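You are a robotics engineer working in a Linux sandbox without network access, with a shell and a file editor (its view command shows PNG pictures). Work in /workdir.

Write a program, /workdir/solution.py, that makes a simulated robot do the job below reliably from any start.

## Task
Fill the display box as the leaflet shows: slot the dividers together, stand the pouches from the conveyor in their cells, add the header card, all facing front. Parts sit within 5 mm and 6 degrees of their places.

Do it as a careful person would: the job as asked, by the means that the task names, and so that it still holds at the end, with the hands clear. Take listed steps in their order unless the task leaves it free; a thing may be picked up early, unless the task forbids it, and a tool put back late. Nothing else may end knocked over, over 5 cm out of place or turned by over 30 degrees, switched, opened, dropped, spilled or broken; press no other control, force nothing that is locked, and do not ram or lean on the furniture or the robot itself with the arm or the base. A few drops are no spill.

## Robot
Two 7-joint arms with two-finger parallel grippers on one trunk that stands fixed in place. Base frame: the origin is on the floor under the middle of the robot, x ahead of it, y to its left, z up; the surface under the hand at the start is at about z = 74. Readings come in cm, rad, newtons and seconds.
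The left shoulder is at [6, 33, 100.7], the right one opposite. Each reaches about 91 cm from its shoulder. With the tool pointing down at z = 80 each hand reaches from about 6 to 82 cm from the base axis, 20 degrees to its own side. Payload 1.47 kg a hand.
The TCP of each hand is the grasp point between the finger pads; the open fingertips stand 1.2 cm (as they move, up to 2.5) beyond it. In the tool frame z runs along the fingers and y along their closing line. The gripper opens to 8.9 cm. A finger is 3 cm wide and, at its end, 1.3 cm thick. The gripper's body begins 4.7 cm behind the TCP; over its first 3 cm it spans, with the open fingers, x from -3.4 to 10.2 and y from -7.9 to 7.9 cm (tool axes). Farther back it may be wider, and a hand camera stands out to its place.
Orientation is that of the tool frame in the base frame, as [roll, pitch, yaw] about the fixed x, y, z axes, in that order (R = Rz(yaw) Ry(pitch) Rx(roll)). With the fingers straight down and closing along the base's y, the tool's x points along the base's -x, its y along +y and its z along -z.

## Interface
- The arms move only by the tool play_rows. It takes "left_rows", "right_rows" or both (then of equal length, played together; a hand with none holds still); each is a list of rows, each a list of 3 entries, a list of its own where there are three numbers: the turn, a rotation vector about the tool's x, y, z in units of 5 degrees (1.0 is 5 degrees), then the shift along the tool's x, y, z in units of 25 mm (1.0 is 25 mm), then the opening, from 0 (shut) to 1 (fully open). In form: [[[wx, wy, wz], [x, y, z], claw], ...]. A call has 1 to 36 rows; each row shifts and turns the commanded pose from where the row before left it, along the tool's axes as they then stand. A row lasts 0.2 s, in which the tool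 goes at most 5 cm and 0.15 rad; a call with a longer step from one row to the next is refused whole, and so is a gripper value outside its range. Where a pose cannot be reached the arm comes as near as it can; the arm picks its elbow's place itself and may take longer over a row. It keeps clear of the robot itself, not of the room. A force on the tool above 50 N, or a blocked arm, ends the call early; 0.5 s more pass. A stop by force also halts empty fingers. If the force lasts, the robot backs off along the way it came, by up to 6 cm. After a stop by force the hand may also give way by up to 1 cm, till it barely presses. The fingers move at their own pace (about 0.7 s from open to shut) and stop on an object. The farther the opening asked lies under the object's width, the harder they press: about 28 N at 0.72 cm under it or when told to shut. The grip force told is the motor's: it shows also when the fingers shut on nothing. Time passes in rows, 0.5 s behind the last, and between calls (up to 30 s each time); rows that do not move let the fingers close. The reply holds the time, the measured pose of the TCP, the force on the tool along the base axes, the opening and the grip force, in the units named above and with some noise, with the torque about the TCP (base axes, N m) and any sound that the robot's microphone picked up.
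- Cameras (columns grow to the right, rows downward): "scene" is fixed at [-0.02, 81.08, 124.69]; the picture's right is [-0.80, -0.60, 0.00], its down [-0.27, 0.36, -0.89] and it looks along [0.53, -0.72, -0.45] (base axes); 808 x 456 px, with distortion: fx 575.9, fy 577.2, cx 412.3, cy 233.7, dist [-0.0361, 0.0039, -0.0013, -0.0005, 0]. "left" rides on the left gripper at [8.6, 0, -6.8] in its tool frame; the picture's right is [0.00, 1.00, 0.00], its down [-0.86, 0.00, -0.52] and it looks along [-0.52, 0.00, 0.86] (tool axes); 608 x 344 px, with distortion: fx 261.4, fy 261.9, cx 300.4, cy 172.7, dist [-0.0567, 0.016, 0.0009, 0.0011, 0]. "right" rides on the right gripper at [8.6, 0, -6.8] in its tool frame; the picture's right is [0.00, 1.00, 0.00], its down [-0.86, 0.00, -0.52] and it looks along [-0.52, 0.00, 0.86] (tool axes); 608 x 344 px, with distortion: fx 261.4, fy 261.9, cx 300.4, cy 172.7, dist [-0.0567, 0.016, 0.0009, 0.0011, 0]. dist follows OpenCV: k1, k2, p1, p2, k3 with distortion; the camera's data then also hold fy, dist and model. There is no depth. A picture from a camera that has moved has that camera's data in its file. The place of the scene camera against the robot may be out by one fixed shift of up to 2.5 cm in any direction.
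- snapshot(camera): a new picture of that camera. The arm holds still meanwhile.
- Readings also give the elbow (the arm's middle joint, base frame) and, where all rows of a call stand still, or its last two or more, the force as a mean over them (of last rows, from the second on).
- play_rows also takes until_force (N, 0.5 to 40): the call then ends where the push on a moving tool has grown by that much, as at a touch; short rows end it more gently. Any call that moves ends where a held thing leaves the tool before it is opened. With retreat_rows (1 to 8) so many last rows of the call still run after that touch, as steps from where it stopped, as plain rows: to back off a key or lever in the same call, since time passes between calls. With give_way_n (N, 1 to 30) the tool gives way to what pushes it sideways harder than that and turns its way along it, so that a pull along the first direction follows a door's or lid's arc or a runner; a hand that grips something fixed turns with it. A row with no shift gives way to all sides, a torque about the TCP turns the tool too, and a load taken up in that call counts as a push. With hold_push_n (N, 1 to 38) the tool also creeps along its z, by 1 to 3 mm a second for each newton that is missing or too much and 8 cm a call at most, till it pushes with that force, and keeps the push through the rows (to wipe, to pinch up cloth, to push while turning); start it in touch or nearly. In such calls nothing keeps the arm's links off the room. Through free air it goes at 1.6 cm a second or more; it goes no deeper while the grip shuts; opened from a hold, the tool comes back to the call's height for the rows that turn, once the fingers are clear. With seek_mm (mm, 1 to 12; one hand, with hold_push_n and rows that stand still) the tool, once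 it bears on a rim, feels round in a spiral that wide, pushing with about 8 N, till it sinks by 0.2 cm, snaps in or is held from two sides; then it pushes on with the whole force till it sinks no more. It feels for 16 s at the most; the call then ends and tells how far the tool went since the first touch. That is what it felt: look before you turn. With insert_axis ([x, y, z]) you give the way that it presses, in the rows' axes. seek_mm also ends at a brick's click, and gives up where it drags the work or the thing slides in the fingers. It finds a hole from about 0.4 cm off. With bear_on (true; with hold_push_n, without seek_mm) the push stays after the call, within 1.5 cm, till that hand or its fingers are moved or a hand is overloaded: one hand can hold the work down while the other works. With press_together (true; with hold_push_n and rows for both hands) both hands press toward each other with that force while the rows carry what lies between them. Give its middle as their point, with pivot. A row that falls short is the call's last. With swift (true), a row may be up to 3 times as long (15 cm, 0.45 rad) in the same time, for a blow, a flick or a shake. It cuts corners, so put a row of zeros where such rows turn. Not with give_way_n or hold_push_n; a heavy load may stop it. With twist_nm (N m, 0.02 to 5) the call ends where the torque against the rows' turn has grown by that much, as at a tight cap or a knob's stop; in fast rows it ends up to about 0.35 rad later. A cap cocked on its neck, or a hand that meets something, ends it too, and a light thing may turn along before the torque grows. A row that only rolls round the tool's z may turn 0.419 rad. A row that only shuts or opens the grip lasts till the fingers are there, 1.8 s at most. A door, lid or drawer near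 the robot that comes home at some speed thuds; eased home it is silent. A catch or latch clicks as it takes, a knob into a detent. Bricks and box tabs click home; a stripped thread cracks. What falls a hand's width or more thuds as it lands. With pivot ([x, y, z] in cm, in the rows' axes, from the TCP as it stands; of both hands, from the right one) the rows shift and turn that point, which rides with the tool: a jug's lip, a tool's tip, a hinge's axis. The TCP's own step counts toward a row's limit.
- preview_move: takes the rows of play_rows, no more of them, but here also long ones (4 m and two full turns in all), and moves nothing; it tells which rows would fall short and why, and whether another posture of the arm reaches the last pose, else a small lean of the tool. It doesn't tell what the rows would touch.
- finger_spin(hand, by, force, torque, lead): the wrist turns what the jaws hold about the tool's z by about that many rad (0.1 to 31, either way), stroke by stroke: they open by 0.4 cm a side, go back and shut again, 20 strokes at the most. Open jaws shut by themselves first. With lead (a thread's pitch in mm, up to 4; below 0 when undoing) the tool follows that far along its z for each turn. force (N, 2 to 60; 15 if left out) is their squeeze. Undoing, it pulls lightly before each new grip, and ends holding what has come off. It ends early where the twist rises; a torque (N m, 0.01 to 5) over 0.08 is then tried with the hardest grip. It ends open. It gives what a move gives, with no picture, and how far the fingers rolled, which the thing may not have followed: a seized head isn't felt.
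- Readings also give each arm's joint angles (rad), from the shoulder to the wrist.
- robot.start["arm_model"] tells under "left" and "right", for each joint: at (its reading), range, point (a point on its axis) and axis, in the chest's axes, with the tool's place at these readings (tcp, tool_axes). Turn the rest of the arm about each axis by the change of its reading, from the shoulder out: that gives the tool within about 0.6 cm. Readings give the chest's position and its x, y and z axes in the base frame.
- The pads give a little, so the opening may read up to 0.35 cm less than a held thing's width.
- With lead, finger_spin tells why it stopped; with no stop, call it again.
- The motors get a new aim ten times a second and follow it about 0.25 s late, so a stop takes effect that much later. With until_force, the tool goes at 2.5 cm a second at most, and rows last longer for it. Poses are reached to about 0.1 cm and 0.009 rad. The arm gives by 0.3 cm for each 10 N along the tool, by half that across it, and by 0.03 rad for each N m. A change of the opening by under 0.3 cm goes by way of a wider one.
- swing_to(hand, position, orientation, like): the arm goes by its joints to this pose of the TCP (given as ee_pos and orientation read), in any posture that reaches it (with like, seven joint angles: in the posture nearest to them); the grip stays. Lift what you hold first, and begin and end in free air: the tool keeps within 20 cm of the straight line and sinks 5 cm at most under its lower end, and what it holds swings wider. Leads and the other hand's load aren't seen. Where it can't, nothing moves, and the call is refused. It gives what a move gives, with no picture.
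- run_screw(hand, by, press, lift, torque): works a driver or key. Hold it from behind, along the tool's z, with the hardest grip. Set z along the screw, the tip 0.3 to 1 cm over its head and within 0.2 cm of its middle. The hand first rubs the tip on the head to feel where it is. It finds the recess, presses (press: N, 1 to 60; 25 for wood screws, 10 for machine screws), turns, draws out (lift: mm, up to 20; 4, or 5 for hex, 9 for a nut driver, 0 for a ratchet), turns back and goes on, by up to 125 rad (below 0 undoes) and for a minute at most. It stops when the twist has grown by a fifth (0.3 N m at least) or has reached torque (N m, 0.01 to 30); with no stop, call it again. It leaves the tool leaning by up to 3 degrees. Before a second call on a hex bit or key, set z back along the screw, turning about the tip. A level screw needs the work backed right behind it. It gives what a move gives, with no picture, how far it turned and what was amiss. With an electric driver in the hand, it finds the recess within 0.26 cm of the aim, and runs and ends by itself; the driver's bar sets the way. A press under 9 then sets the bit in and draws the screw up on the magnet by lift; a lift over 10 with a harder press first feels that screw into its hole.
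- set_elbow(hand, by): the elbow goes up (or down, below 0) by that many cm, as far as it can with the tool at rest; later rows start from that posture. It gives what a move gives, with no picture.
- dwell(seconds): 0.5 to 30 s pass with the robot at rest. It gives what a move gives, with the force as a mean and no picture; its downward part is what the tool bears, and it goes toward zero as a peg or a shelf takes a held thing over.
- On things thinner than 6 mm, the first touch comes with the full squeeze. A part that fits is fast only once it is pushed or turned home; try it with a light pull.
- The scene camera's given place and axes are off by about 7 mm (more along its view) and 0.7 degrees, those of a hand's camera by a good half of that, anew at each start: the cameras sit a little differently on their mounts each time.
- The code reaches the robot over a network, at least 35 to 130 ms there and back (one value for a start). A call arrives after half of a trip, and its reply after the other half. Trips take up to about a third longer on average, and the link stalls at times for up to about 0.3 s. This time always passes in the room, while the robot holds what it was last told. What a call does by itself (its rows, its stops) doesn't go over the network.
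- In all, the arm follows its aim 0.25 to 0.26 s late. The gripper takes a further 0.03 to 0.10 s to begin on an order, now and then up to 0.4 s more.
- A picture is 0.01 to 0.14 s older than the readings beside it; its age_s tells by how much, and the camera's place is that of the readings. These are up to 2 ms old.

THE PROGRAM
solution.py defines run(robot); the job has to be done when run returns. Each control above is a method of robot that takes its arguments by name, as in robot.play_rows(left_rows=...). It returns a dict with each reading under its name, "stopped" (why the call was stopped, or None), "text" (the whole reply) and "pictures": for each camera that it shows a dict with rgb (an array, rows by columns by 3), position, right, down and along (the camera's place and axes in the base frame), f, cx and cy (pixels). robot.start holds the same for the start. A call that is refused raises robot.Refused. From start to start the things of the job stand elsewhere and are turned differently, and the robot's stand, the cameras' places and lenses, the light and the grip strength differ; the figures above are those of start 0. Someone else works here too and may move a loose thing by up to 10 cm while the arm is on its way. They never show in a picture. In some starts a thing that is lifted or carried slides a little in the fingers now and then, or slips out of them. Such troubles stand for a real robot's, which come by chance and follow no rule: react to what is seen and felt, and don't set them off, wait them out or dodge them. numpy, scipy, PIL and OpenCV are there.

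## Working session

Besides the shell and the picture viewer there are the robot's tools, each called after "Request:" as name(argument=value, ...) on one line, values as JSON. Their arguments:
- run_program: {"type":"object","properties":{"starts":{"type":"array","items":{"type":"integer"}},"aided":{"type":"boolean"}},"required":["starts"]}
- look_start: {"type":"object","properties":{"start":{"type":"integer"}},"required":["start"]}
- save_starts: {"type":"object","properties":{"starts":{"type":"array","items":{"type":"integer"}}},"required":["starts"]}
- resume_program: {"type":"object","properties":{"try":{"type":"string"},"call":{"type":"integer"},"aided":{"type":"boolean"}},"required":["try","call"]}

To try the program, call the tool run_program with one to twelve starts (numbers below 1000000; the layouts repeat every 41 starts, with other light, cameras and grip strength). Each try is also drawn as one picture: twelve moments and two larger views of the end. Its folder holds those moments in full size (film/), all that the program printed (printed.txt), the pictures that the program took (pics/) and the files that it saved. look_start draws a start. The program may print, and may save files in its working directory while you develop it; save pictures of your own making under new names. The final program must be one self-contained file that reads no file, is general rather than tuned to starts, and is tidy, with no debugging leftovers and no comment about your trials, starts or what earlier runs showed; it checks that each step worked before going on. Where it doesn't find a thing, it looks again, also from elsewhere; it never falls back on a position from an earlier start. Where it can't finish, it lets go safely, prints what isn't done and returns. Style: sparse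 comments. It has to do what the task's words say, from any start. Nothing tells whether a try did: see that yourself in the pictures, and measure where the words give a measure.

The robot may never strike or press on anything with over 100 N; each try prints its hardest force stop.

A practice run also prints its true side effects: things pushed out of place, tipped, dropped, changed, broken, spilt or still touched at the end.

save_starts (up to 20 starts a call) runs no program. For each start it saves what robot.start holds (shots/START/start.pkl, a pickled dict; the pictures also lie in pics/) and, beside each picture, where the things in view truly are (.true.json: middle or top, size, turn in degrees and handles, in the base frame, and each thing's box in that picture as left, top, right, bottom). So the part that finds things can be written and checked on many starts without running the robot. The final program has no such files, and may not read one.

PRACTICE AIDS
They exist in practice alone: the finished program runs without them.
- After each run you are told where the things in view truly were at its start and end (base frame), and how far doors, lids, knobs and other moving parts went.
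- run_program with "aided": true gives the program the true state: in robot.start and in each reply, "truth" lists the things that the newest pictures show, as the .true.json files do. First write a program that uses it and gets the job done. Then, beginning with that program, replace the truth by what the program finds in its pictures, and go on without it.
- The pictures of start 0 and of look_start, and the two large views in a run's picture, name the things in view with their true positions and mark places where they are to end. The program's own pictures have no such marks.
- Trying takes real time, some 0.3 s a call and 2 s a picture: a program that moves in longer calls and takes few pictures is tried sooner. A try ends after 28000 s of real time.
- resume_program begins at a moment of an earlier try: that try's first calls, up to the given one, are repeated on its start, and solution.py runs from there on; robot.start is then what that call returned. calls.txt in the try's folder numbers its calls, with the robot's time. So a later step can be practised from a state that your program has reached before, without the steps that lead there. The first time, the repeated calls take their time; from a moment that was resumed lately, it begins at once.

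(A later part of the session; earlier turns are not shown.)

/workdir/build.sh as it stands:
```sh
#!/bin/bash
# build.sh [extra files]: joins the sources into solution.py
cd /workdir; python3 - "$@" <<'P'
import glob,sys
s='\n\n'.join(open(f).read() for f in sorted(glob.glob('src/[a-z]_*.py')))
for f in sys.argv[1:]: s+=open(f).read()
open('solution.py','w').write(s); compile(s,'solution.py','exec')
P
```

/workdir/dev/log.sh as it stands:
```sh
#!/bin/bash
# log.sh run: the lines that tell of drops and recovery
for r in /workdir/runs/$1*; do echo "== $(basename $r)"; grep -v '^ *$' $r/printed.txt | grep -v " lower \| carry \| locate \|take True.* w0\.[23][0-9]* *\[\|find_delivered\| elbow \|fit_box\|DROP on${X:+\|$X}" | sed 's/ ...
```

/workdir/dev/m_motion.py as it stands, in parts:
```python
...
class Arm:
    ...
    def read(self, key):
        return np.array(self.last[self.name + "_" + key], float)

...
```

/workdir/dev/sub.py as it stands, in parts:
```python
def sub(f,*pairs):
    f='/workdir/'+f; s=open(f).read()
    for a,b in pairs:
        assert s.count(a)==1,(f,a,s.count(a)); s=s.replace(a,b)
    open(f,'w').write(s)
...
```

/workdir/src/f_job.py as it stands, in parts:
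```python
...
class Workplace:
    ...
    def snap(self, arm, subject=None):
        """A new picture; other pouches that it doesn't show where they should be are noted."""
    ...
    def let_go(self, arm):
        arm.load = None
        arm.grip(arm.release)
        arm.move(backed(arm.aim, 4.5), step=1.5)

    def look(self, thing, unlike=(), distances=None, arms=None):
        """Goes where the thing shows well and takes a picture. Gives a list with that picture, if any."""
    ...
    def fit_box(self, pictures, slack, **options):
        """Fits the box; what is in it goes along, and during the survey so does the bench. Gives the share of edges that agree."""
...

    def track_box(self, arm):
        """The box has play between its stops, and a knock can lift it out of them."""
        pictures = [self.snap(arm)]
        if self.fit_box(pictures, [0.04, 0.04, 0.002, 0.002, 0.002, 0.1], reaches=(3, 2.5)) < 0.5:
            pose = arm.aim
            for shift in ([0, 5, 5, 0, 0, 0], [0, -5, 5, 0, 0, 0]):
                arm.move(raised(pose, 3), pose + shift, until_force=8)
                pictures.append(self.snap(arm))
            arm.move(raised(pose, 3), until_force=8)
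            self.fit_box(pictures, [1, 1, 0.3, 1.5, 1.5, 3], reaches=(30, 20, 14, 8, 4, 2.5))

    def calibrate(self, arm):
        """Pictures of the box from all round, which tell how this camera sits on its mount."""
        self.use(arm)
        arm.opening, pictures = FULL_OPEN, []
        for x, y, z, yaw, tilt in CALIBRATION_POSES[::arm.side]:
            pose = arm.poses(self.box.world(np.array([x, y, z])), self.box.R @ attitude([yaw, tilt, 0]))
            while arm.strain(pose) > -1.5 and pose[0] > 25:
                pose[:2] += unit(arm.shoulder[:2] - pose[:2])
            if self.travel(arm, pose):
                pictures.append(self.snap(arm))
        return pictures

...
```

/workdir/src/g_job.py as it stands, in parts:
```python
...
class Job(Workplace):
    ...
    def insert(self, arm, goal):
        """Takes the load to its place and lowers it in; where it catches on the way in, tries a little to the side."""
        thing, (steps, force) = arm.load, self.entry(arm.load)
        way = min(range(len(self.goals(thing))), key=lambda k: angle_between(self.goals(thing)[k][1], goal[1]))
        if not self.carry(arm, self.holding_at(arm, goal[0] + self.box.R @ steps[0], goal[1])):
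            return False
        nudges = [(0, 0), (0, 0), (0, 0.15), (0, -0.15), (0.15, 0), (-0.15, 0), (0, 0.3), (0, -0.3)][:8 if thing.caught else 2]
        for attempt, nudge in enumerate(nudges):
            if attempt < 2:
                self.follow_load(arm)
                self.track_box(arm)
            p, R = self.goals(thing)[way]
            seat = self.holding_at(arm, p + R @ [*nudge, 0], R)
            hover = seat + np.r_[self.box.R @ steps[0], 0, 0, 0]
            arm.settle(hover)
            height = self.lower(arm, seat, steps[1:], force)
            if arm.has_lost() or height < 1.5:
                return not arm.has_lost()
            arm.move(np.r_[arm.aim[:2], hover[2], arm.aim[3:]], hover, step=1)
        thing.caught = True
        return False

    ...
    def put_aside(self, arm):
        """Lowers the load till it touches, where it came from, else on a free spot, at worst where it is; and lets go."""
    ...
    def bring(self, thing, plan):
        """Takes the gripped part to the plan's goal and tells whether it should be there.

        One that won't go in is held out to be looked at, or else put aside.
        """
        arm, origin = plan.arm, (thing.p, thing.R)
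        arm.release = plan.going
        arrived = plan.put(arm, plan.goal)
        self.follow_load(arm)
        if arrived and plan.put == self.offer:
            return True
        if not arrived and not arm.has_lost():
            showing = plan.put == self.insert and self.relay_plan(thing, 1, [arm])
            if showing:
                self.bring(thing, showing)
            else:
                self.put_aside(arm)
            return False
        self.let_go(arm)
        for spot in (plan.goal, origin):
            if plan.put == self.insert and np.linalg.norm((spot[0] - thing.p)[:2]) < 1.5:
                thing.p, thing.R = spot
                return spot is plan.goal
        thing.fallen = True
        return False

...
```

View /workdir/runs/027_start1041/film.png

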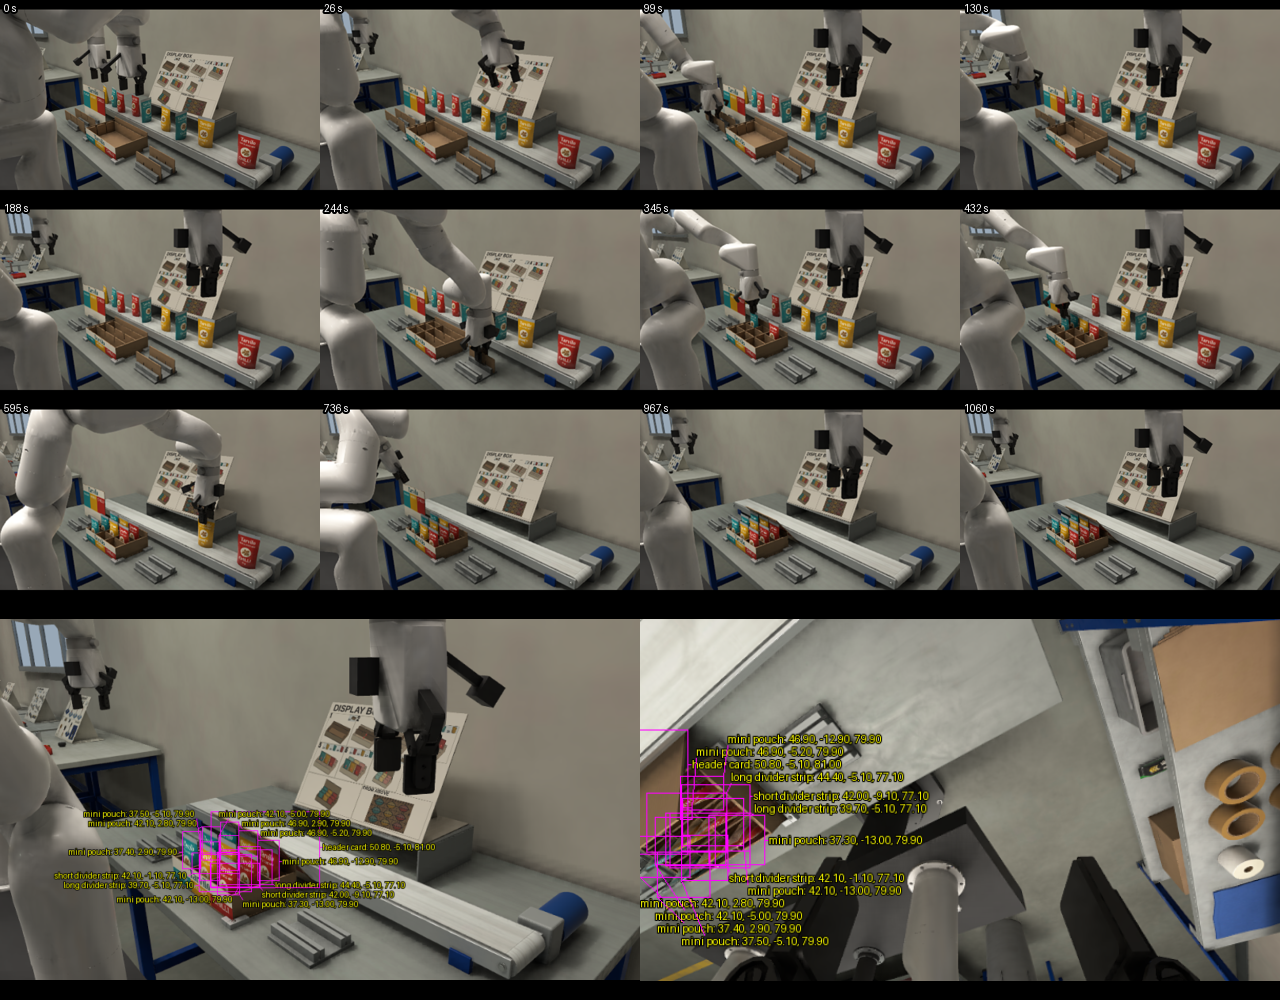

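View /workdir/runs/027_start39/film.png

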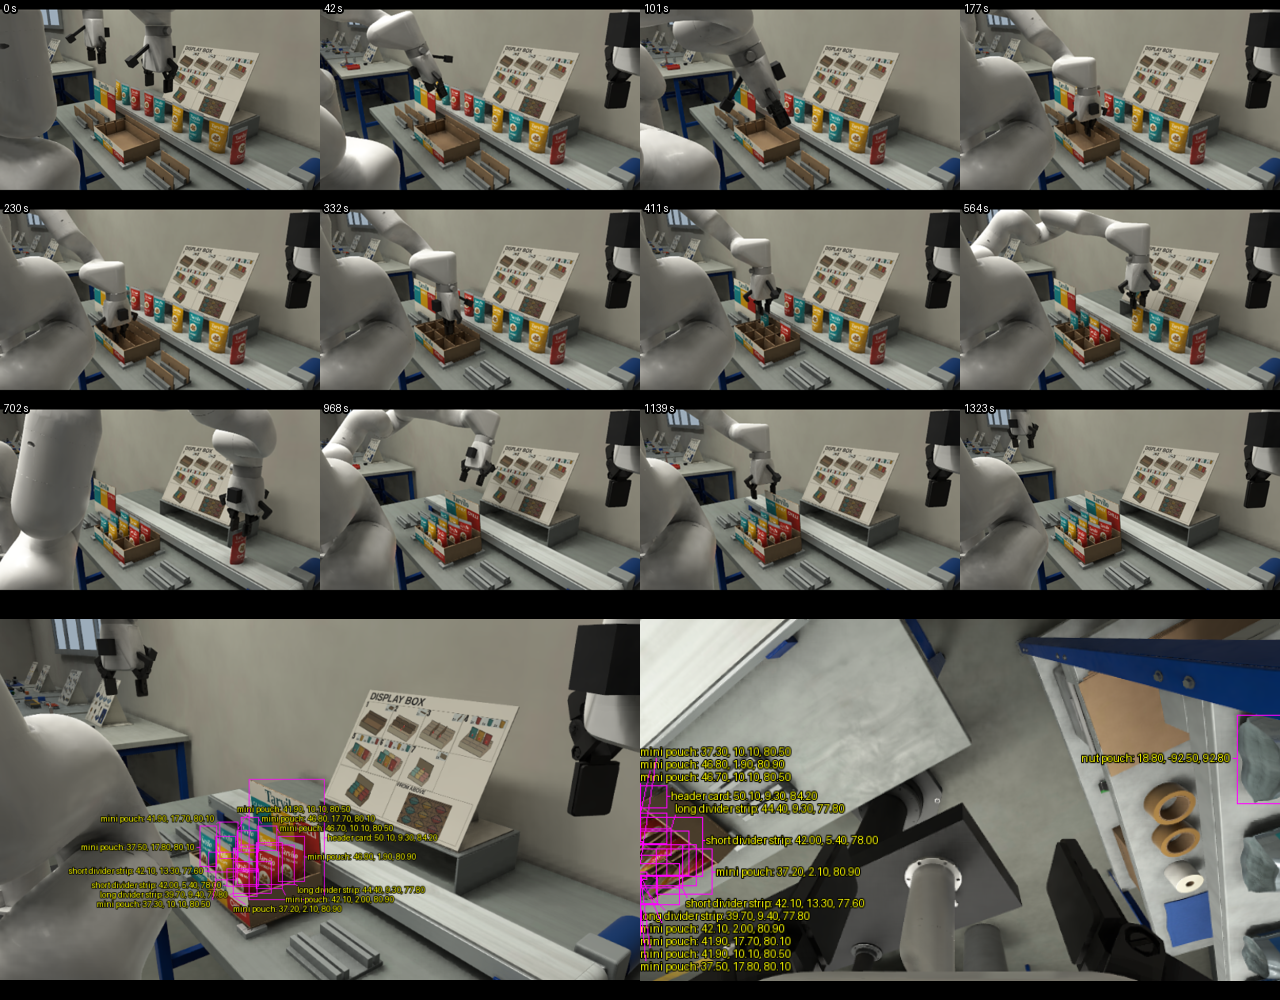

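```bash
cd /workdir; cp solution.py old/solution_027.py; ./build.sh dev/hook.py
```

```text
(no output)
```

Request:
run_program(starts=[39,1041], aided=true)

```text
start 39: the program ran to its end; ended at 1373 s after 654 calls; force stops 0; side effects: none; picture: runs/028_start39/film.png
truly, at the start (base frame, cm): long divider strip middle [36.5, 40.5, 77.5], turned -90.0 degrees; short divider strip middle [39.0, -17.0, 77.6], turned -90.0 degrees; long divider strip middle [42.0, 40.5, 77.5], turned -90.0 degrees; short divider strip middle [45.0, -17.0, 77.6], turned -90.0 degrees; header card middle [47.9, 40.5, 83.8], turned -90.0 degrees; mini pouch middle [60.0, 48.5, 85.5], turned -98.0 degrees; mini pouch middle [59.2, 39.0, 85.5], turned -86.0 degrees; mini pouch middle [59.3, 29.4, 85.5], turned -83.0 degrees; mini pouch middle [60.1, 19.1, 85.5], turned -89.0 degrees; mini pouch middle [59.5, 10.3, 85.5], turned -85.0 degrees; mini pouch middle [59.5, -1.5, 85.5], turned -94.0 degrees; mini pouch middle [59.6, -11.3, 85.5], turned -90.0 degrees; mini pouch middle [59.9, -21.2, 85.5], turned -79.0 degrees; mini pouch middle [59.8, -29.5, 85.5], turned -2.0 degrees; display box middle [42.4, 10.0, 77.7], turned -90.0 degrees; display leaflet middle [82.4, 5.0, 96.3], turned -90.0 degrees
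truly, at the end (base frame, cm): long divider strip middle [44.5, 10.1, 77.1], turned -90.0 degrees; short divider strip middle [42.2, 14.0, 77.1], turned 0.0 degrees; long divider strip middle [39.8, 10.1, 77.1], turned -90.0 degrees; short divider strip middle [42.2, 6.2, 77.1], turned 0.0 degrees; header card middle [50.8, 9.8, 81.0], turned -90.0 degrees; mini pouch middle [46.8, 9.9, 79.9], turned -90.0 degrees; mini pouch middle [46.8, 17.8, 79.9], turned -90.0 degrees; mini pouch middle [46.8, 2.1, 79.9], turned -90.0 degrees; mini pouch middle [42.2, 2.0, 79.9], turned -90.0 degrees; mini pouch middle [42.2, 17.8, 79.9], turned -90.0 degrees; mini pouch middle [42.2, 9.9, 79.9], turned -90.0 degrees; mini pouch middle [37.4, 17.8, 79.9], turned -90.0 degrees; mini pouch middle [37.5, 9.8, 79.9], turned -90.0 degrees; mini pouch middle [37.4, 2.1, 79.9], turned -90.0 degrees; nut pouch middle [18.8, -92.5, 92.8], turned -87.0 degrees

start 1041: the program ran to its end; ended at 811 s after 408 calls; force stops 0; side effects: none; picture: runs/028_start1041/film.png
truly, at the start (base frame, cm): long divider strip middle [36.5, 25.5, 77.5], turned -90.0 degrees; short divider strip middle [39.0, -32.0, 77.6], turned -90.0 degrees; long divider strip middle [42.0, 25.5, 77.5], turned -90.0 degrees; short divider strip middle [45.0, -32.0, 77.6], turned -90.0 degrees; header card middle [47.9, 25.5, 83.8], turned -90.0 degrees; mini pouch middle [59.8, 34.8, 85.5], turned -104.0 degrees; mini pouch middle [60.3, 25.3, 85.5], turned -102.0 degrees; mini pouch middle [58.2, 15.2, 85.5], turned -92.0 degrees; mini pouch middle [60.6, 5.3, 85.5], turned -95.0 degrees; mini pouch middle [59.7, -4.7, 85.5], turned 10.0 degrees; mini pouch middle [59.7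, -18.1, 85.5], turned -100.0 degrees; mini pouch middle [58.7, -28.2, 85.5], turned 5.0 degrees; mini pouch middle [60.6, -38.8, 85.5], turned -83.0 degrees; mini pouch middle [59.5, -56.3, 85.5], turned -85.0 degrees; display box middle [42.4, -5.0, 77.7], turned -90.0 degrees; display leaflet middle [82.1, -10.1, 96.3], turned -88.0 degrees
truly, at the end (base frame, cm): long divider strip middle [44.5, -5.1, 77.1], turned -90.0 degrees; short divider strip middle [42.1, -1.2, 77.1], turned 0.0 degrees; long divider strip middle [39.8, -5.1, 77.1], turned -90.0 degrees; short divider strip middle [42.1, -9.0, 77.1], turned 0.0 degrees; header card middle [49.6, -5.0, 83.4], turned -90.0 degrees; mini pouch middle [46.7, -5.0, 79.9], turned -91.0 degrees; mini pouch middle [46.9, 2.9, 79.9], turned -90.0 degrees; mini pouch middle [46.7, -13.0, 79.9], turned -90.0 degrees; mini pouch middle [42.0, -12.8, 79.9], turned -90.0 degrees; mini pouch middle [42.1, 2.8, 79.9], turned -91.0 degrees; mini pouch middle [42.2, -5.1, 79.9], turned -90.0 degrees; mini pouch middle [37.5, 3.0, 79.9], turned -90.0 degrees; mini pouch middle [37.3, -5.0, 79.9], turned -90.0 degrees; mini pouch middle [37.3, -12.8, 79.9], turned -90.0 degrees
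```

```bash
cd /workdir; N=40 W=200 dev/log.sh 028; grep -n "header" runs/028_start39/printed.txt | cut -c1-200 | head -12
```

```text
== 028_start1041
p65 has_lost SLIP yellow pouch after 2.8 s, moved [-2.88 -1.65 2.01]
p67 search 79 [17.9 -12.9 11.4] t3 | 72 [17.8 -13. 9.7] t4 TRUE ['[17.7 -12.9 11.5] y-103 T0']
p69 pin_down True yellow [17.7 -12.9 11.5] y-102 t0 ERR [-0.03 -0.04 -0. ] dy1 T0
p96 confirm NO teal [4.6 8. 5.9] y-89 t0 ERR [-0.11 0.05 -0.05] dy1 T0 [1495.99 0.36]
p98 recheck_pouches [-0.01 -0.07 -0.05] dy-0 T0 [-0.06 -0.05 -0.05] dy-0 T0 [-0.04 -0.05 -0.05] dy0 T0 [-0.01 0.05 -0.05] dy-0 T0 [-0.04 -0.05 -0.05] dy-0 T0 [-0.02 0.01 -0.05] dy-1 T0 [-0.03 0.02 -0.
The display box is filled.
p104 END cpu 159
== 028_start39
p16 confirm NO short [2.5 -26.4 8.8] y88 t12 ERR [-0.37 0.66 5.2 ] dy178 T0 [0. 0.]
p16 confirm NO short [-3.1 -27. 3.5] y-90 t0 ERR [0.03 0.02 -0.05] dy0 T0 [7.16 0.74]
p16 confirm NO red [17.6 -39.4 11.5] y-3 t0 ERR [0.05 0.3 -0. ] dy-1 T0 [1301.06 0.94]
p16 confirm NO red [17.6 -39.4 11.5] y-3 t0 ERR [0.05 0.3 -0. ] dy-1 T0 [1301. 0.94]
p72 confirm NO red [0. -8.1 5.8] y-89 t0 ERR [0.05 -0.07 -0.05] dy1 T0 [4342.21 0.93]
p72 confirm NO red [0.1 -8.1 5.8] y-89 t0 ERR [0.08 -0.07 -0.05] dy1 T0 [4376.98 0.93]
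p72 pin_down False red [0.1 -8.1 5.8] y-89 t0 ERR [0.08 -0.07 -0.05] dy1 T0
p74 search 63 [-0.2 -8. 5.5] t3 | 46 [2.4 -7.9 3.7] t131 TRUE ['[-0. -8. 5.9] y-90 T0']
p76 pin_down True red [0.1 -7.8 5.9] y-89 t0 ERR [0.12 0.2 -0.05] dy1 T0
p105 recheck_pouches [-0.05 0.07 -0.05] dy1 T0 [-0.18 -0.07 -0.05] dy1 T0 [-0.09 -0.06 -0.05] dy1 T0 [-0.13 -0.04 -0.05] dy1 T0 [0.02 0.03 -0.05] dy1 T0 [-0.08 -0.08 -0.05] dy1 T0 [-0.08 -0.02 -0.05] 
p114 relay_plan None
p114 put_aside [6.87 29.75 25.01]
p116 search 482 [6. 31. 10.1] t7 | 478 [5.9 31.1 10.1] t7 TRUE ['[5.9 30.5 10.2] y-90 T4']
p118 pin_down True header card at [5.9 30.7 10.2] y-90 t4 ERR [0.01 0.12 0. ] dy0 T4
p125 relay_plan ((11.4), 'left', 0.31, 0, ([6., -25., 20.]))
p127 check_hold header card at [5.9 -25.1 19.8] y-115 t10 ERR [-0.05 0.06 0.09] dy0 T10
p135 pin_down False header card at [5.8 -0.1 8.1] y-89 t39 ERR [-1.46 0.11 1.56] dy1 T40
p137 search 174 [4.9 -0.1 1.9] t82 | 166 [9.8 -1.1 3.3] t89 TRUE ['[7.2 -0.2 6.5] y-90 T40']
p139 confirm NO header card at [4.5 0.1 1.9] y90 t79 ERR [-2.42 0.36 -4.76] dy-180 T40 [12715.12 1. ]
p139 pin_down False header card at [4.5 0.1 1.9] y90 t79 ERR [-2.42 0.36 -4.76] dy-180 T40
p141 confirm NO header card at [10.2 -0.2 2.9] y96 t80 ERR [3.22 0.01 -3.38] dy-174 T40 [12510.78 0.93]
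p141 pin_down False header card at [10.2 -0.2 2.9] y96 t80 ERR [3.22 0.01 -3.38] dy-174 T40
p145 search 975 [10. -1. 3.2] t94 | 962 [7.4 -0.9 3. ] t82 TRUE ['[7.2 -0.2 6.5] y-90 T40']
p147 pin_down False header card at [10.1 -0.1 3.2] y87 t83 ERR [3.08 0.18 -3.14] dy177 T40
p149 pin_down False header card at [7.3 -0.3 2.9] y-85 t97 ERR [0.26 -0.07 -3.58] dy5 T40
p155 unwind right [-0.61 -0.33 -0.03 2. -0.01 1.48 -0.12]
p156 unwind right [-0.64 -0.34 -0.01 2. 0. 1.47 -0.13]
p157 search 1672 [7.4 -0.1 2.9] t93 | 1662 [7.5 -0.3 2.2] t79 TRUE ['[7.2 -0.2 6.5] y-90 T40']
p158 unwind right [-0.64 -0.32 -0.01 2. -0. 1.47 -0.13]
p159 confirm NO header card at [7.4 -0.2 2.7] y91 t78 ERR [0.39 0.05 -3.75] dy-179 T40 [17729.04 0.8 ]
p159 pin_down False header card at [7.4 -0.2 2.7] y91 t78 ERR [0.39 0.05 -3.75] dy-179 T40
p161 confirm NO header card at [7.4 -0.3 2.7] y-82 t99 ERR [0.44 -0.07 -3.76] dy8 T40 [22261.68 1. ]
p161 pin_down False header card at [7.4 -0.3 2.7] y-82 t99 ERR [0.44 -0.07 -3.76] dy8 T40
Stopped: a header card is not in sight
Not in place: header card
p161 END cpu 325
6:  52.8 c36 p16 find_delivered header card at [ 5.9 30.6  9.8] y-90 t2 ERR [-0.1   0.16 -0.  ] dy-0 T3 [8.4s]
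105: 844.6 c419 p107 locate header card at [ 5.9 30.2  9.8] y-90 t3 ERR [-0.01  0.01 -0.01] dy0 T4 doubt [0.02 0.03 0.2  0.14] [1.2s]
106: 854.0 c423 p108 take True left [90. -0. -3.] header card at [ 5.9 30.2  9.8] y-90 t3 ERR [-0.01  0.01 -0.01] dy0 T4 w0.28  [0.4s]
107: 860.5 c425 p108 carry True header card at [ 7.   0.2 17.8] y-90 t0 ERR [ 0.04  0.05 -0.04] dy0 T0 w0.28 [0.2s]
110: 881.5 c437 p111 lower 5.71 F[-1.4  0.5  0.2] header card at [ 7.5  0.  15.1] y-90 t1 ERR [ 0.06 -0.1   0.01] dy0 T0 w0.33 [0.0s]
113: 903.4 c449 p114 lower 5.26 F[-1.4 -0.7  0.1] header card at [ 7.7 -0.1 14.6] y-90 t1 ERR [ 0.13 -0.22 -0.09] dy-0 T1 w0.29 [0.0s]
115: 911.1 c452 p114 carry True header card at [ 5.8 30.  13. ] y-90 t3 ERR [-0.06 -0.11 -0.05] dy0 T4 w0.28 [0.2s]
118: 934.8 c464 p118 pin_down True header card at [ 5.9 30.7 10.2] y-90 t4 ERR [0.01 0.12 0.  ] dy0 T4 [4.1s]
119: 934.8 c464 p118 locate header card at [ 5.9 30.7 10.2] y-90 t4 ERR [0.01 0.12 0.  ] dy0 T4 doubt [0.01 0.02 0.13 0.08] [10.7s]
120: 948.5 c469 p119 take True left [270.  -0.   4.] header card at [ 5.9 30.7 10.2] y-90 t5 ERR [-0.06  0.15  0.01] dy0 T4 w0.31  [0.6s]
121: 956.9 c471 p119 carry True header card at [ 6.9 -0.1 17.7] y-90 t1 ERR [-0.    0.11 -0.03] dy0 T1 w0.28 [0.3s]
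124: 978.7 c484 p122 lower 5.48 F[-1.2  0.8  0. ] header card at [ 7.6  0.1 14.8] y-90 t1 ERR [0.11 0.18 0.04] dy0 T0 w0.3 [0.0s]
```

```bash
cd /workdir; sed -n 104,145p runs/028_start39/printed.txt | cut -c1-190; grep -h " lower .*header" runs/0[12]*/printed.txt | awk '{print $5}' | sort -n | tr '\n' ' '
```

```text
 830.3 c414 p105 recheck_pouches  [-0.05  0.07 -0.05] dy1 T0  [-0.18 -0.07 -0.05] dy1 T0  [-0.09 -0.06 -0.05] dy1 T0  [-0.13 -0.04 -0.05] dy1 T0  [ 0.02  0.03 -0.05] dy1 T0  [-0.08 -0.08 -0.
 844.6 c419 p107 locate header card at [ 5.9 30.2  9.8] y-90 t3 ERR [-0.01  0.01 -0.01] dy0 T4 doubt [0.02 0.03 0.2  0.14] [1.2s]
 854.0 c423 p108 take True left [90. -0. -3.] header card at [ 5.9 30.2  9.8] y-90 t3 ERR [-0.01  0.01 -0.01] dy0 T4 w0.28  [0.4s]
 860.5 c425 p108 carry True header card at [ 7.   0.2 17.8] y-90 t0 ERR [ 0.04  0.05 -0.04] dy0 T0 w0.28 [0.2s]
 860.5 c426 p109 fit_box 0.17 box at [42.16 10.25 74.  ] y-90 t0 ERR [ 0.06  0.05 -0.  ] dy0 T0 yaw 0.20 [0.0s]
 873.5 c431 p111 fit_box 0.97 box at [42.33 10.34 73.8 ] y-90 t1 ERR [ 0.23  0.14 -0.2 ] dy0 T0 yaw 0.11 [0.4s]
 881.5 c437 p111 lower 5.71 F[-1.4  0.5  0.2] header card at [ 7.5  0.  15.1] y-90 t1 ERR [ 0.06 -0.1   0.01] dy0 T0 w0.33 [0.0s]
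 883.2 c439 p112 fit_box 0.20 box at [42.33 10.34 73.8 ] y-90 t1 ERR [ 0.23  0.14 -0.2 ] dy0 T0 yaw 0.11 [0.0s]
 896.2 c444 p114 fit_box 0.97 box at [42.39 10.21 73.98] y-90 t1 ERR [ 0.29  0.01 -0.02] dy0 T0 yaw 0.07 [0.3s]
 903.4 c449 p114 lower 5.26 F[-1.4 -0.7  0.1] header card at [ 7.7 -0.1 14.6] y-90 t1 ERR [ 0.13 -0.22 -0.09] dy-0 T1 w0.29 [0.0s]
 905.4 c450 p114 relay_plan None [0.5s]
 911.1 c452 p114 carry True header card at [ 5.8 30.  13. ] y-90 t3 ERR [-0.06 -0.11 -0.05] dy0 T4 w0.28 [0.2s]
 915.9 c456 p114 put_aside [ 6.87 29.75 25.01] [0.3s]
 924.4 c460 p116 search 482 [ 6.  31.  10.1] t7 | 478 [ 5.9 31.1 10.1] t7 TRUE ['[ 5.9 30.5 10.2] y-90 T4'] [4.1s]
 934.8 c464 p118 pin_down True header card at [ 5.9 30.7 10.2] y-90 t4 ERR [0.01 0.12 0.  ] dy0 T4 [4.1s]
 934.8 c464 p118 locate header card at [ 5.9 30.7 10.2] y-90 t4 ERR [0.01 0.12 0.  ] dy0 T4 doubt [0.01 0.02 0.13 0.08] [10.7s]
 948.5 c469 p119 take True left [270.  -0.   4.] header card at [ 5.9 30.7 10.2] y-90 t5 ERR [-0.06  0.15  0.01] dy0 T4 w0.31  [0.6s]
 956.9 c471 p119 carry True header card at [ 6.9 -0.1 17.7] y-90 t1 ERR [-0.    0.11 -0.03] dy0 T1 w0.28 [0.3s]
 956.9 c472 p120 fit_box 0.17 box at [42.39 10.21 73.98] y-90 t1 ERR [ 0.29  0.01 -0.02] dy0 T0 yaw 0.08 [0.0s]
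 970.0 c477 p122 fit_box 0.95 box at [42.59 10.11 74.04] y-90 t1 ERR [ 0.49 -0.09  0.04] dy0 T0 yaw 0.19 [0.4s]
 978.7 c484 p122 lower 5.48 F[-1.2  0.8  0. ] header card at [ 7.6  0.1 14.8] y-90 t1 ERR [0.11 0.18 0.04] dy0 T0 w0.3 [0.0s]
 980.7 c486 p123 fit_box 0.20 box at [42.59 10.11 74.04] y-90 t1 ERR [ 0.49 -0.09  0.04] dy0 T0 yaw 0.19 [0.0s]
 993.7 c491 p125 fit_box 0.95 box at [43.17 10.16 74.12] y-90 t2 ERR [ 1.07 -0.04  0.12] dy0 T0 yaw 0.27 [0.4s]
1001.7 c498 p125 lower 6.65 F[-0.7 -0.1 -0.2] header card at [ 7.8 -0.1 16. ] y-90 t2 ERR [ 0.03  0.14 -0.01] dy0 T2 w0.3 [0.0s]
1011.4 c506 p125 lower 6.68 F[ 0.4 -0.6  0.4] header card at [ 7.9 -0.  16. ] y-90 t2 ERR [0.02 0.14 0.02] dy0 T2 w0.28 [0.0s]
1019.2 c512 p125 lower 6.77 F[-0.2  0.4  3.7] header card at [ 7.6 -0.2 16.1] y-90 t2 ERR [0.06 0.2  0.  ] dy0 T1 w0.33 [0.0s]
1028.5 c520 p125 lower 6.60 F[-0.7  0.1 -0.4] header card at [ 7.9 -0.  15.9] y-90 t2 ERR [-0.03  0.13 -0.06] dy0 T2 w0.26 [0.0s]
1037.8 c528 p125 lower 6.61 F[0.2 0.1 0. ] header card at [ 7.7 -0.1 16. ] y-90 t2 ERR [0.04 0.17 0.04] dy0 T2 w0.26 [0.0s]
1046.5 c535 p125 lower 6.65 F[ 0.2 -0.2 -0.1] header card at [ 7.8  0.2 16. ] y-90 t2 ERR [-0.01  0.21 -0.01] dy0 T2 w0.28 [0.0s]
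1055.2 c542 p125 lower 6.60 F[-0.1  0.7  0.6] header card at [ 7.9 -0.3 15.9] y-90 t2 ERR [ 0.    0.14 -0.07] dy0 T2 w0.26 [0.0s]
1056.9 c543 p125 relay_plan ((11.4), 'left', 0.31, 0, ([  6., -25.,  20.])) [0.3s]
1061.5 c545 p125 carry True header card at [  6.  -25.   19.6] y-115 t10 ERR [ 0.02  0.17 -0.05] dy0 T10 w0.26 [0.1s]
1075.1 c551 p127 check_hold header card at [  5.9 -25.1  19.8] y-115 t10 ERR [-0.05  0.06  0.09] dy0 T10 [0.8s]
1089.0 c553 p127 carry True header card at [ 7.1  0.1 18.1] y-90 t2 ERR [0.04 0.02 0.04] dy0 T2 w0.26 [0.0s]
1089.0 c554 p128 fit_box 0.13 box at [43.17 10.15 74.12] y-90 t2 ERR [1.07 0.15 0.12] dy0 T0 yaw 0.27 [0.0s]
1101.9 c559 p130 fit_box 0.84 box at [43.63  9.9  74.03] y-90 t2 ERR [ 1.53 -0.1   0.03] dy0 T0 yaw 0.30 [0.3s]
1107.0 c563 p130 lower 6.86 F[0.  0.4 0.5] header card at [ 7.  -0.  16.2] y-90 t3 ERR [0.02 0.05 0.04] dy0 T2 w0.26 [0.0s]
1108.6 c565 p131 fit_box 0.10 box at [43.63  9.9  74.03] y-90 t2 ERR [ 1.53 -0.1   0.03] dy0 T0 yaw 0.30 [0.0s]
1121.6 c570 p133 fit_box 0.81 box at [43.96 10.02 74.15] y-90 t3 ERR [1.86 0.02 0.15] dy0 T0 yaw 0.34 [0.3s]
1135.7 c578 p133 lower 0.13 F[ 0.2 -0.4 -0.8] header card at [ 7.6 -0.1  9.5] y-89 t3 ERR [-0.02  0.02  0.  ] dy-0 T4 w0.26 [0.0s]
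1142.8 c582 p133 elbow {'hand': 'right', 'by': 30} [-2.67, -49.75, 123.7]
1153.1 c586 p135 pin_down False header card at [ 5.8 -0.1  8.1] y-89 t39 ERR [-1.46  0.11  1.56] dy1 T40 [1.9s]
0.01 0.02 0.04 0.04 0.05 0.06 0.07 0.08 0.13 0.32 0.67 5.26 5.48 5.71 6.60 6.60 6.61 6.65 6.65 6.68 6.77 6.86 
```

```bash
cd /workdir; cat dev/mont.py; cat dev/t16.py; cat dev/replan.py; cat dev/t17.py; sed -n 100,125p src/c_see.py; python3 dev/mont.py runs/028_start39/p109.png runs/028_start39/p110.png runs/028_start39/p111.png runs/028_start39/p120.png
```

```text
import sys,cv2,numpy as np
# usage: mont.py out cols scale rot files...
out,cols,sc,rot=sys.argv[1],int(sys.argv[2]),float(sys.argv[3]),int(sys.argv[4])
ims=[]
for f in sys.argv[5:]:
    im=cv2.imread(f)
    if rot: im=im[::-1,::-1].copy()
    im=cv2.resize(im,None,fx=sc,fy=sc,interpolation=cv2.INTER_CUBIC if sc>=1 else cv2.INTER_AREA)
    cv2.putText(im,'/'.join(f.split('/')[-2:])[-30:],(4,14),0,0.45,(0,255,255),1)
    ims.append(im)
h=max(i.shape[0] for i in ims);w=max(i.shape[1] for i in ims)
M=np.zeros((h*((len(ims)+cols-1)//cols),w*cols,3),np.uint8)
for k,i in enumerate(ims): M[k//cols*h:k//cols*h+i.shape[0],k%cols*w:k%cols*w+i.shape[1]]=i
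cv2.imwrite(out,M)
import sys; sys.argv=['x','021_start29']
exec(open('/workdir/dev/replan.py').read())
def case(run,ks,idx):
    j,W=job_at(run,ks[0]); t=W[idx]; P=[run_pic(run,k) for k in ks]
    tr=[u for u in P[0].d['truth'] if t.kind.split()[0] in u['name'] and not any(o.p is not None and o is not t and np.linalg.norm(o.p-u['centre'])<.8 for o in W)]
    return j,W,t,P,tr
def desc(j,p,R): return f"{j.box.local(p).round(2)} y{wrap(np.degrees(np.arctan2(R[1,1],R[0,1]))-180):.0f} t{np.degrees(np.arccos(R[2,2])):.0f}"
def wire(P,t,p,R,scale=2):
    im=cv2.resize(np.clip(P.image[:,:,::-1],0,255).astype(np.uint8),None,fx=scale,fy=scale,interpolation=cv2.INTER_CUBIC)
    for u in P.project(p+t.rim[:,:3]@R.T): cv2.circle(im,tuple(((u+.5)*scale).astype(int).tolist()),1,(0,255,0),-1)
    return im
if __name__=='__main__':
  ims=[]
  for run,ks in (('021_start27',(28,29)),('021_start28',(43,44)),('021_start29',(35,36)),('021_start31',(34,35))):
    d=run_pic(run,ks[0]).d; idx=[i for i,x in enumerate(d['things']) if x[1] is None][0]
    j,W,t,P,tr=case(run,ks,idx); t0=time.time()
    r=j.search(t,P,(None,EYE3)); print(run,[(j.box.local(np.array(u['centre'])).round(1),u['yaw'],u['tilt']) for u in tr],'%.1fs'%(time.time()-t0))
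    for s,p,R in r[:4]: print('   %.0f'%s,desc(j,p,R))
    E=Evidence(t,P,j.others(t)); w=E.creased[0][2].max(0).astype(np.float32)
    ims.append(np.hstack([wire(P[0],t,*r[0][1:],1),cv2.cvtColor(np.clip(100+60*w,0,255).astype(np.uint8),cv2.COLOR_GRAY2BGR)]))
  cv2.imwrite('dev/v.png',np.vstack(ims))
# replan.py run pic index [x y z yaw tiltaxis...]: plans from the believed state saved with a picture
s=open('/workdir/dev/data.py').read(); exec(s)
class R_:
    start=pickle.load(open(f"/workdir/shots/{int(run_dir(sys.argv[1]).split('start')[1])%41}/start.pkl",'rb'))
def job_at(run,k):
    j=Job(R_); W,F=world_of(next(d for d in (pickle.load(open(f"{run_dir(run)}/p{n:03d}.pkl","rb")) for n in range(17,40)) if all(x[1] is not None for x in d["things"]))); j.box,j.fixtures,j.cards,j.pouches=W[0],F,W[1:6],W[6:]; j.bench,_,j.panel=F; j.unsurveyed=Blocks.spanning(); j.assign()
    for t,(n,p,R) in zip(W,run_pic(run,k).d['things']): t.p,t.R=p,R
    return j,W
def show_plan(j,t,r): print(r and (r.put.__name__,round(r.cost,1), r.arm.name, r.grasp.width, r.grasp.poses(r.arm, t.p, t.R)[3:].round(), r.grasp.poses(r.arm, *r.goal).round(), r.grasp.p))
if sys.argv[0].endswith('replan.py'):
    j,W=job_at(sys.argv[1],int(sys.argv[2])); t=W[int(sys.argv[3])]; print(t.name,j.box.local(t.p),t.R[:,2])
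    for flip in (0,180):
        t.R=t.R@turn('y',flip); t0=time.time(); show_plan(j,t,j.direct_plan(t,0)); show_plan(j,t,j.relay_plan(t,0)); print([len(j.first_grasps(t,a,0)) for a in j.arms],time.time()-t0)
__name__='m'; exec(open('/workdir/dev/t16.py').read())
for run,ks,loc,lean in (('023_start28',(43,44),(-1,-13.1,4),4),('023_start28',(43,44,49,50,51,52),(-1,-13.1,4),4),('023_start31',(46,47),(-.9,-13.3,3.9),8),('023_start29',(28,29,30,31),None,0)):
    d=run_pic(run,ks[0]).d; idx=[i for i,x in enumerate(d['things']) if x[1] is None][0]
    j,W,t,P,tr=case(run,ks,idx); E=Evidence(t,P,j.others(t))
    p=np.array(tr[0]['centre']); Rs=np.array([turn('z',tr[0]['yaw']+90)@turn('y',s*lean) for s in (-1,1)])
    print(run,ks,E.score(np.array([p,p]),Rs))
    q,R,s=E.climb(np.array([p,p]),Rs,[.3,.3,.3,3,3,3],j.rng); print('  climbed',s.round(),[desc(j,a,b) for a,b in zip(q,R)], j.box.local(p))
    for s,q,R in j.search(t,P,(None,Rs[0]))[:3]: print('   %.0f'%s,desc(j,q,R))
    ends = np.cumsum(np.linalg.norm(flat[b] - flat[a], axis=1))
    at = np.arange(spacing / 2, ends[-1], max(spacing, ends[-1] / 400))
    k = np.searchsorted(ends, at)
    share = 1 - (ends[k] - at) / np.diff(ends, prepend=0)[k]
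    za, zb = np.maximum(q[a[k], 2], 0.5), np.maximum(q[b[k], 2], 0.5)
    share = share * za / (share * za + (1 - share) * zb)
    edge = points[b[k]] - points[a[k]]
    on = points[a[k]] + share[:, None] * edge
    along = unit(picture.project(on + 0.01 * edge) - picture.project(on) + 1e-12)
    return on, along[:, ::-1] * [1, -1]


def edge_matches(thing, picture, others, reach):
    """The thing's outline points that should show, each with the edge found near it: points, normals, pixels, found."""
    eye = picture.frame()[0]
    screens = Blocks.joined([picture.hands] + [t.solid() for t in others])
    parts = [(np.zeros((0, 3)), np.zeros((0, 2)), np.zeros((0, 2)), np.zeros(0, bool))]
    for colour, points, facing in thing.patches:
        if facing is not None and unit(thing.local(eye)) @ facing < 0.08:
            continue
        on, normal = outline(picture, thing.world(points))
        uv = picture.project(on)
        keep = picture.holds(uv, 5)
        if not keep.any():
            continue
        on, normal, uv = on[keep], normal[keep], uv[keep]Traceback (most recent call last):
  File "/workdir/dev/mont.py", line 3, in <module>
    out,cols,sc,rot=sys.argv[1],int(sys.argv[2]),float(sys.argv[3]),int(sys.argv[4])
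                                ~~~^^^^^^^^^^^^^
ValueError: invalid literal for int() with base 10: 'runs/028_start39/p110.png'
```

```bash
cd /workdir; python3 dev/mont.py dev/v.png 2 1 0 runs/028_start39/p109.png runs/028_start39/p110.png runs/028_start39/p111.png runs/028_start39/p120.png; cat dev/data.py; for r in runs/01[0-9]* runs/028*; do grep -h "fit_box 0\.[0-6]" $r/printed.txt | awk -v r=$(basename $r) '{printf "%s:%s:%s ", r,$3,$5}'; done | cut -c1-1500
```

```text
exec(open('/workdir/dev/lib.py').read())
import functools
@functools.lru_cache(None)
def run_dir(run): return glob.glob(f'/workdir/runs/{run}*')[0]
def npics(run): return len(glob.glob(run_dir(run)+'/p[0-9]*.pkl'))
def true_world(p):
    """believed things, moved to the truth where the truth lists them"""
    W,F=world_of(p.d); T=p.d['truth'] or []
    for t in W: t.true=False
    for t in W[6:]:
        if t.p is None: continue
        c=[u for u in T if u['name']=='mini pouch' and np.linalg.norm(t.p-u['centre'])<1.2 and u['tilt']==0 and abs(t.p[2]-u['centre'][2])<.3]
        if c: t.p=np.array(c[0]['centre'])-[0,0,.05*(c[0]['centre'][2]==79.9)]; t.R=turn('z',c[0]['yaw']+90); t.true=True
    return W,F
def aimed(p,W):
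    """pouches near the picture's middle, with the cosine of the view to their face"""
    eye=p.frame()[0]; out=[]
    for t in W[6:]:
        if t.true and p.holds(p.project(t.world(t.hull)),2).all() and np.linalg.norm(eye-t.p)<40: out.append(t)
    return out
010_start0:p0:0.50 011_start0:p0:0.57 012_start0:p0:0.57 013_start0:p0:0.54 016_start0:p0:0.58 017_start15:p0:0.60 018_start16:p0:0.68 018_start21:p0:0.69 018_start23:p0:0.67 019_start0:p0:0.58 028_start39:p0:0.49 028_start39:p98:0.57 028_start39:p109:0.17 028_start39:p112:0.20 028_start39:p120:0.17 028_start39:p123:0.20 028_start39:p128:0.13 028_start39:p131:0.10 
```

View /workdir/dev/v.png

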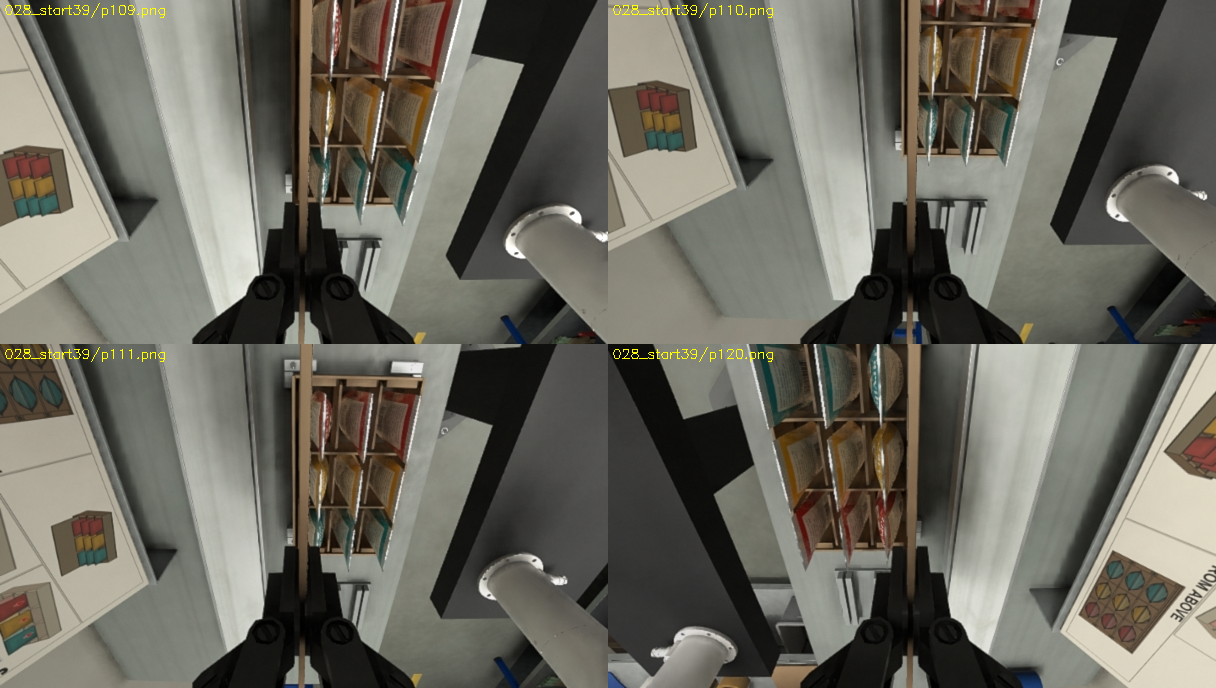

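```bash
cd /workdir; cat dev/sub.py; cat dev/lib.py; python3 - <<'P'
exec(open('/workdir/dev/sub.py').read())
s=open('src/f_job.py').read()
a=s.index('    def track_box(self, arm):'); b=s.index('    def calibrate(self, arm):')
s=s[:a]+'''    def track_box(self, pictures):
        """The box has a little play between its stops."""
        return self.fit_box(pictures, [0.04, 0.04, 0.002, 0.002, 0.002, 0.1], reaches=(3, 2.5))

    def remeasure_box(self):
        """A part that catches can lift the box out of its stops."""
        pictures = []
        for _ in range(4):
            pictures += self.look(self.box, pictures, (27, 40))
        if self.fit_box(pictures, [0.15, 0.15, 0.002, 0.002, 0.002, 0.3], reaches=(4, 2.5)) < 0.8:
            self.fit_box(pictures, [1, 1, 0.3, 1.5, 1.5, 3], reaches=(20, 14, 8, 4, 2.5))

'''+s[b:]
open('src/f_job.py','w').write(s)
s=open('src/g_job.py').read()
s=s.replace("self.track_box(arm)","self.track_box([self.snap(arm)])")
s=s.replace('''                self.put_aside(arm)
            return False
        self.let_go(arm)''','''                self.put_aside(arm)
            if plan.put == self.insert:
                self.remeasure_box()
            return False
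        self.let_go(arm)''')
open('src/g_job.py','w').write(s)
P
sed -i "s/_wrap(Workplace, 'track_box'.*//" dev/hook.py
```

```text
def sub(f,*pairs):
    f='/workdir/'+f; s=open(f).read()
    for a,b in pairs:
        assert s.count(a)==1,(f,a,s.count(a)); s=s.replace(a,b)
    open(f,'w').write(s)
def cut(f,a,b,new=''):
    f='/workdir/'+f; s=open(f).read(); i=s.index(a); j=s.index(b,i) if b else len(s); open(f,'w').write(s[:i]+new+s[j:])
import os
os.environ['OMP_NUM_THREADS']='1'; os.environ['OPENBLAS_NUM_THREADS']='1'
import pickle,glob,json,time,sys
exec(''.join(open(f).read()+'\n\n' for f in sorted(glob.glob('/workdir/src/[a-z]_*.py'))))
np.set_printoptions(precision=2,suppress=True,linewidth=170)
def tool_of(shot):
    A=np.array([shot['right'],shot['down'],shot['along']]).T
    C=np.array([[0,1,0],[-.857,0,-.515],[-.515,0,.857]]).T
    R=A@C.T; return np.array(shot['position'])-R@[8.6,0,-6.8],R
def pic_of(shot,mount,opening=8.9):
    p=Picture(shot,mount,finger_blocks(opening).placed(*tool_of(shot))); p.rgb=shot['rgb']; return p
def load_pic(f,mount,opening=8.9): return pic_of(list(pickle.load(open(f,'rb'))['pictures'].values())[0],mount,opening)
def truth_at(s):
    th={}
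    for c in ['scene','left','right']:
        for t in json.load(open(f'/workdir/shots/{s}/pics/000_{c}.true.json'))['things']: th[(t['name'],tuple(t['centre']))]=t
    return list(th.values())
def yaw_of(R): return np.degrees(np.arctan2(R[1,0],R[0,0]))
def draw(pic,things,others=(),scale=2):
    im=cv2.resize(np.clip(pic.image[:,:,::-1],0,255).astype(np.uint8),None,fx=scale,fy=scale,interpolation=cv2.INTER_CUBIC)
    for t in things:
        if t.p is None: continue
        l,n,tg,f=edge_matches(t,pic,[o for o in others if o is not t and o.p is not None],2.5)
        for u,ok in zip(pic.project(t.world(l)),f): cv2.circle(im,tuple(((u+.5)*scale).astype(int).tolist()),1,(0,255,0) if ok else (255,0,255),-1)
    return im
def world_of(d):
    W=[make_box()]+[make_divider(k) for k in ("long divider","short divider") for _ in range(2)]+[make_header()]+[make_pouch(f) for f in FLAVOURS for _ in range(3)]
    for t,(n,p,R) in zip(W,d['things']): t.p,t.R=p,R
    F=make_fixtures()
    for f in F: f.p,f.R=W[0].p,W[0].R
    return W,F
def run_pic(run,k,mount=None):
    run=glob.glob(f'/workdir/runs/{run}*')[0]; d=pickle.load(open(f'{run}/p{k:03d}.pkl','rb'))
    shot=dict(d['shot'],rgb=cv2.imread(f'{run}/p{k:03d}.png')[:,:,::-1].copy())
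    p=Picture(shot,d['mount'] if mount is None else mount[d['hand']],Blocks.joined([finger_blocks(d['width']).placed(*d['frame']),Blocks(**d['other'])])); p.d=d
    return p
```

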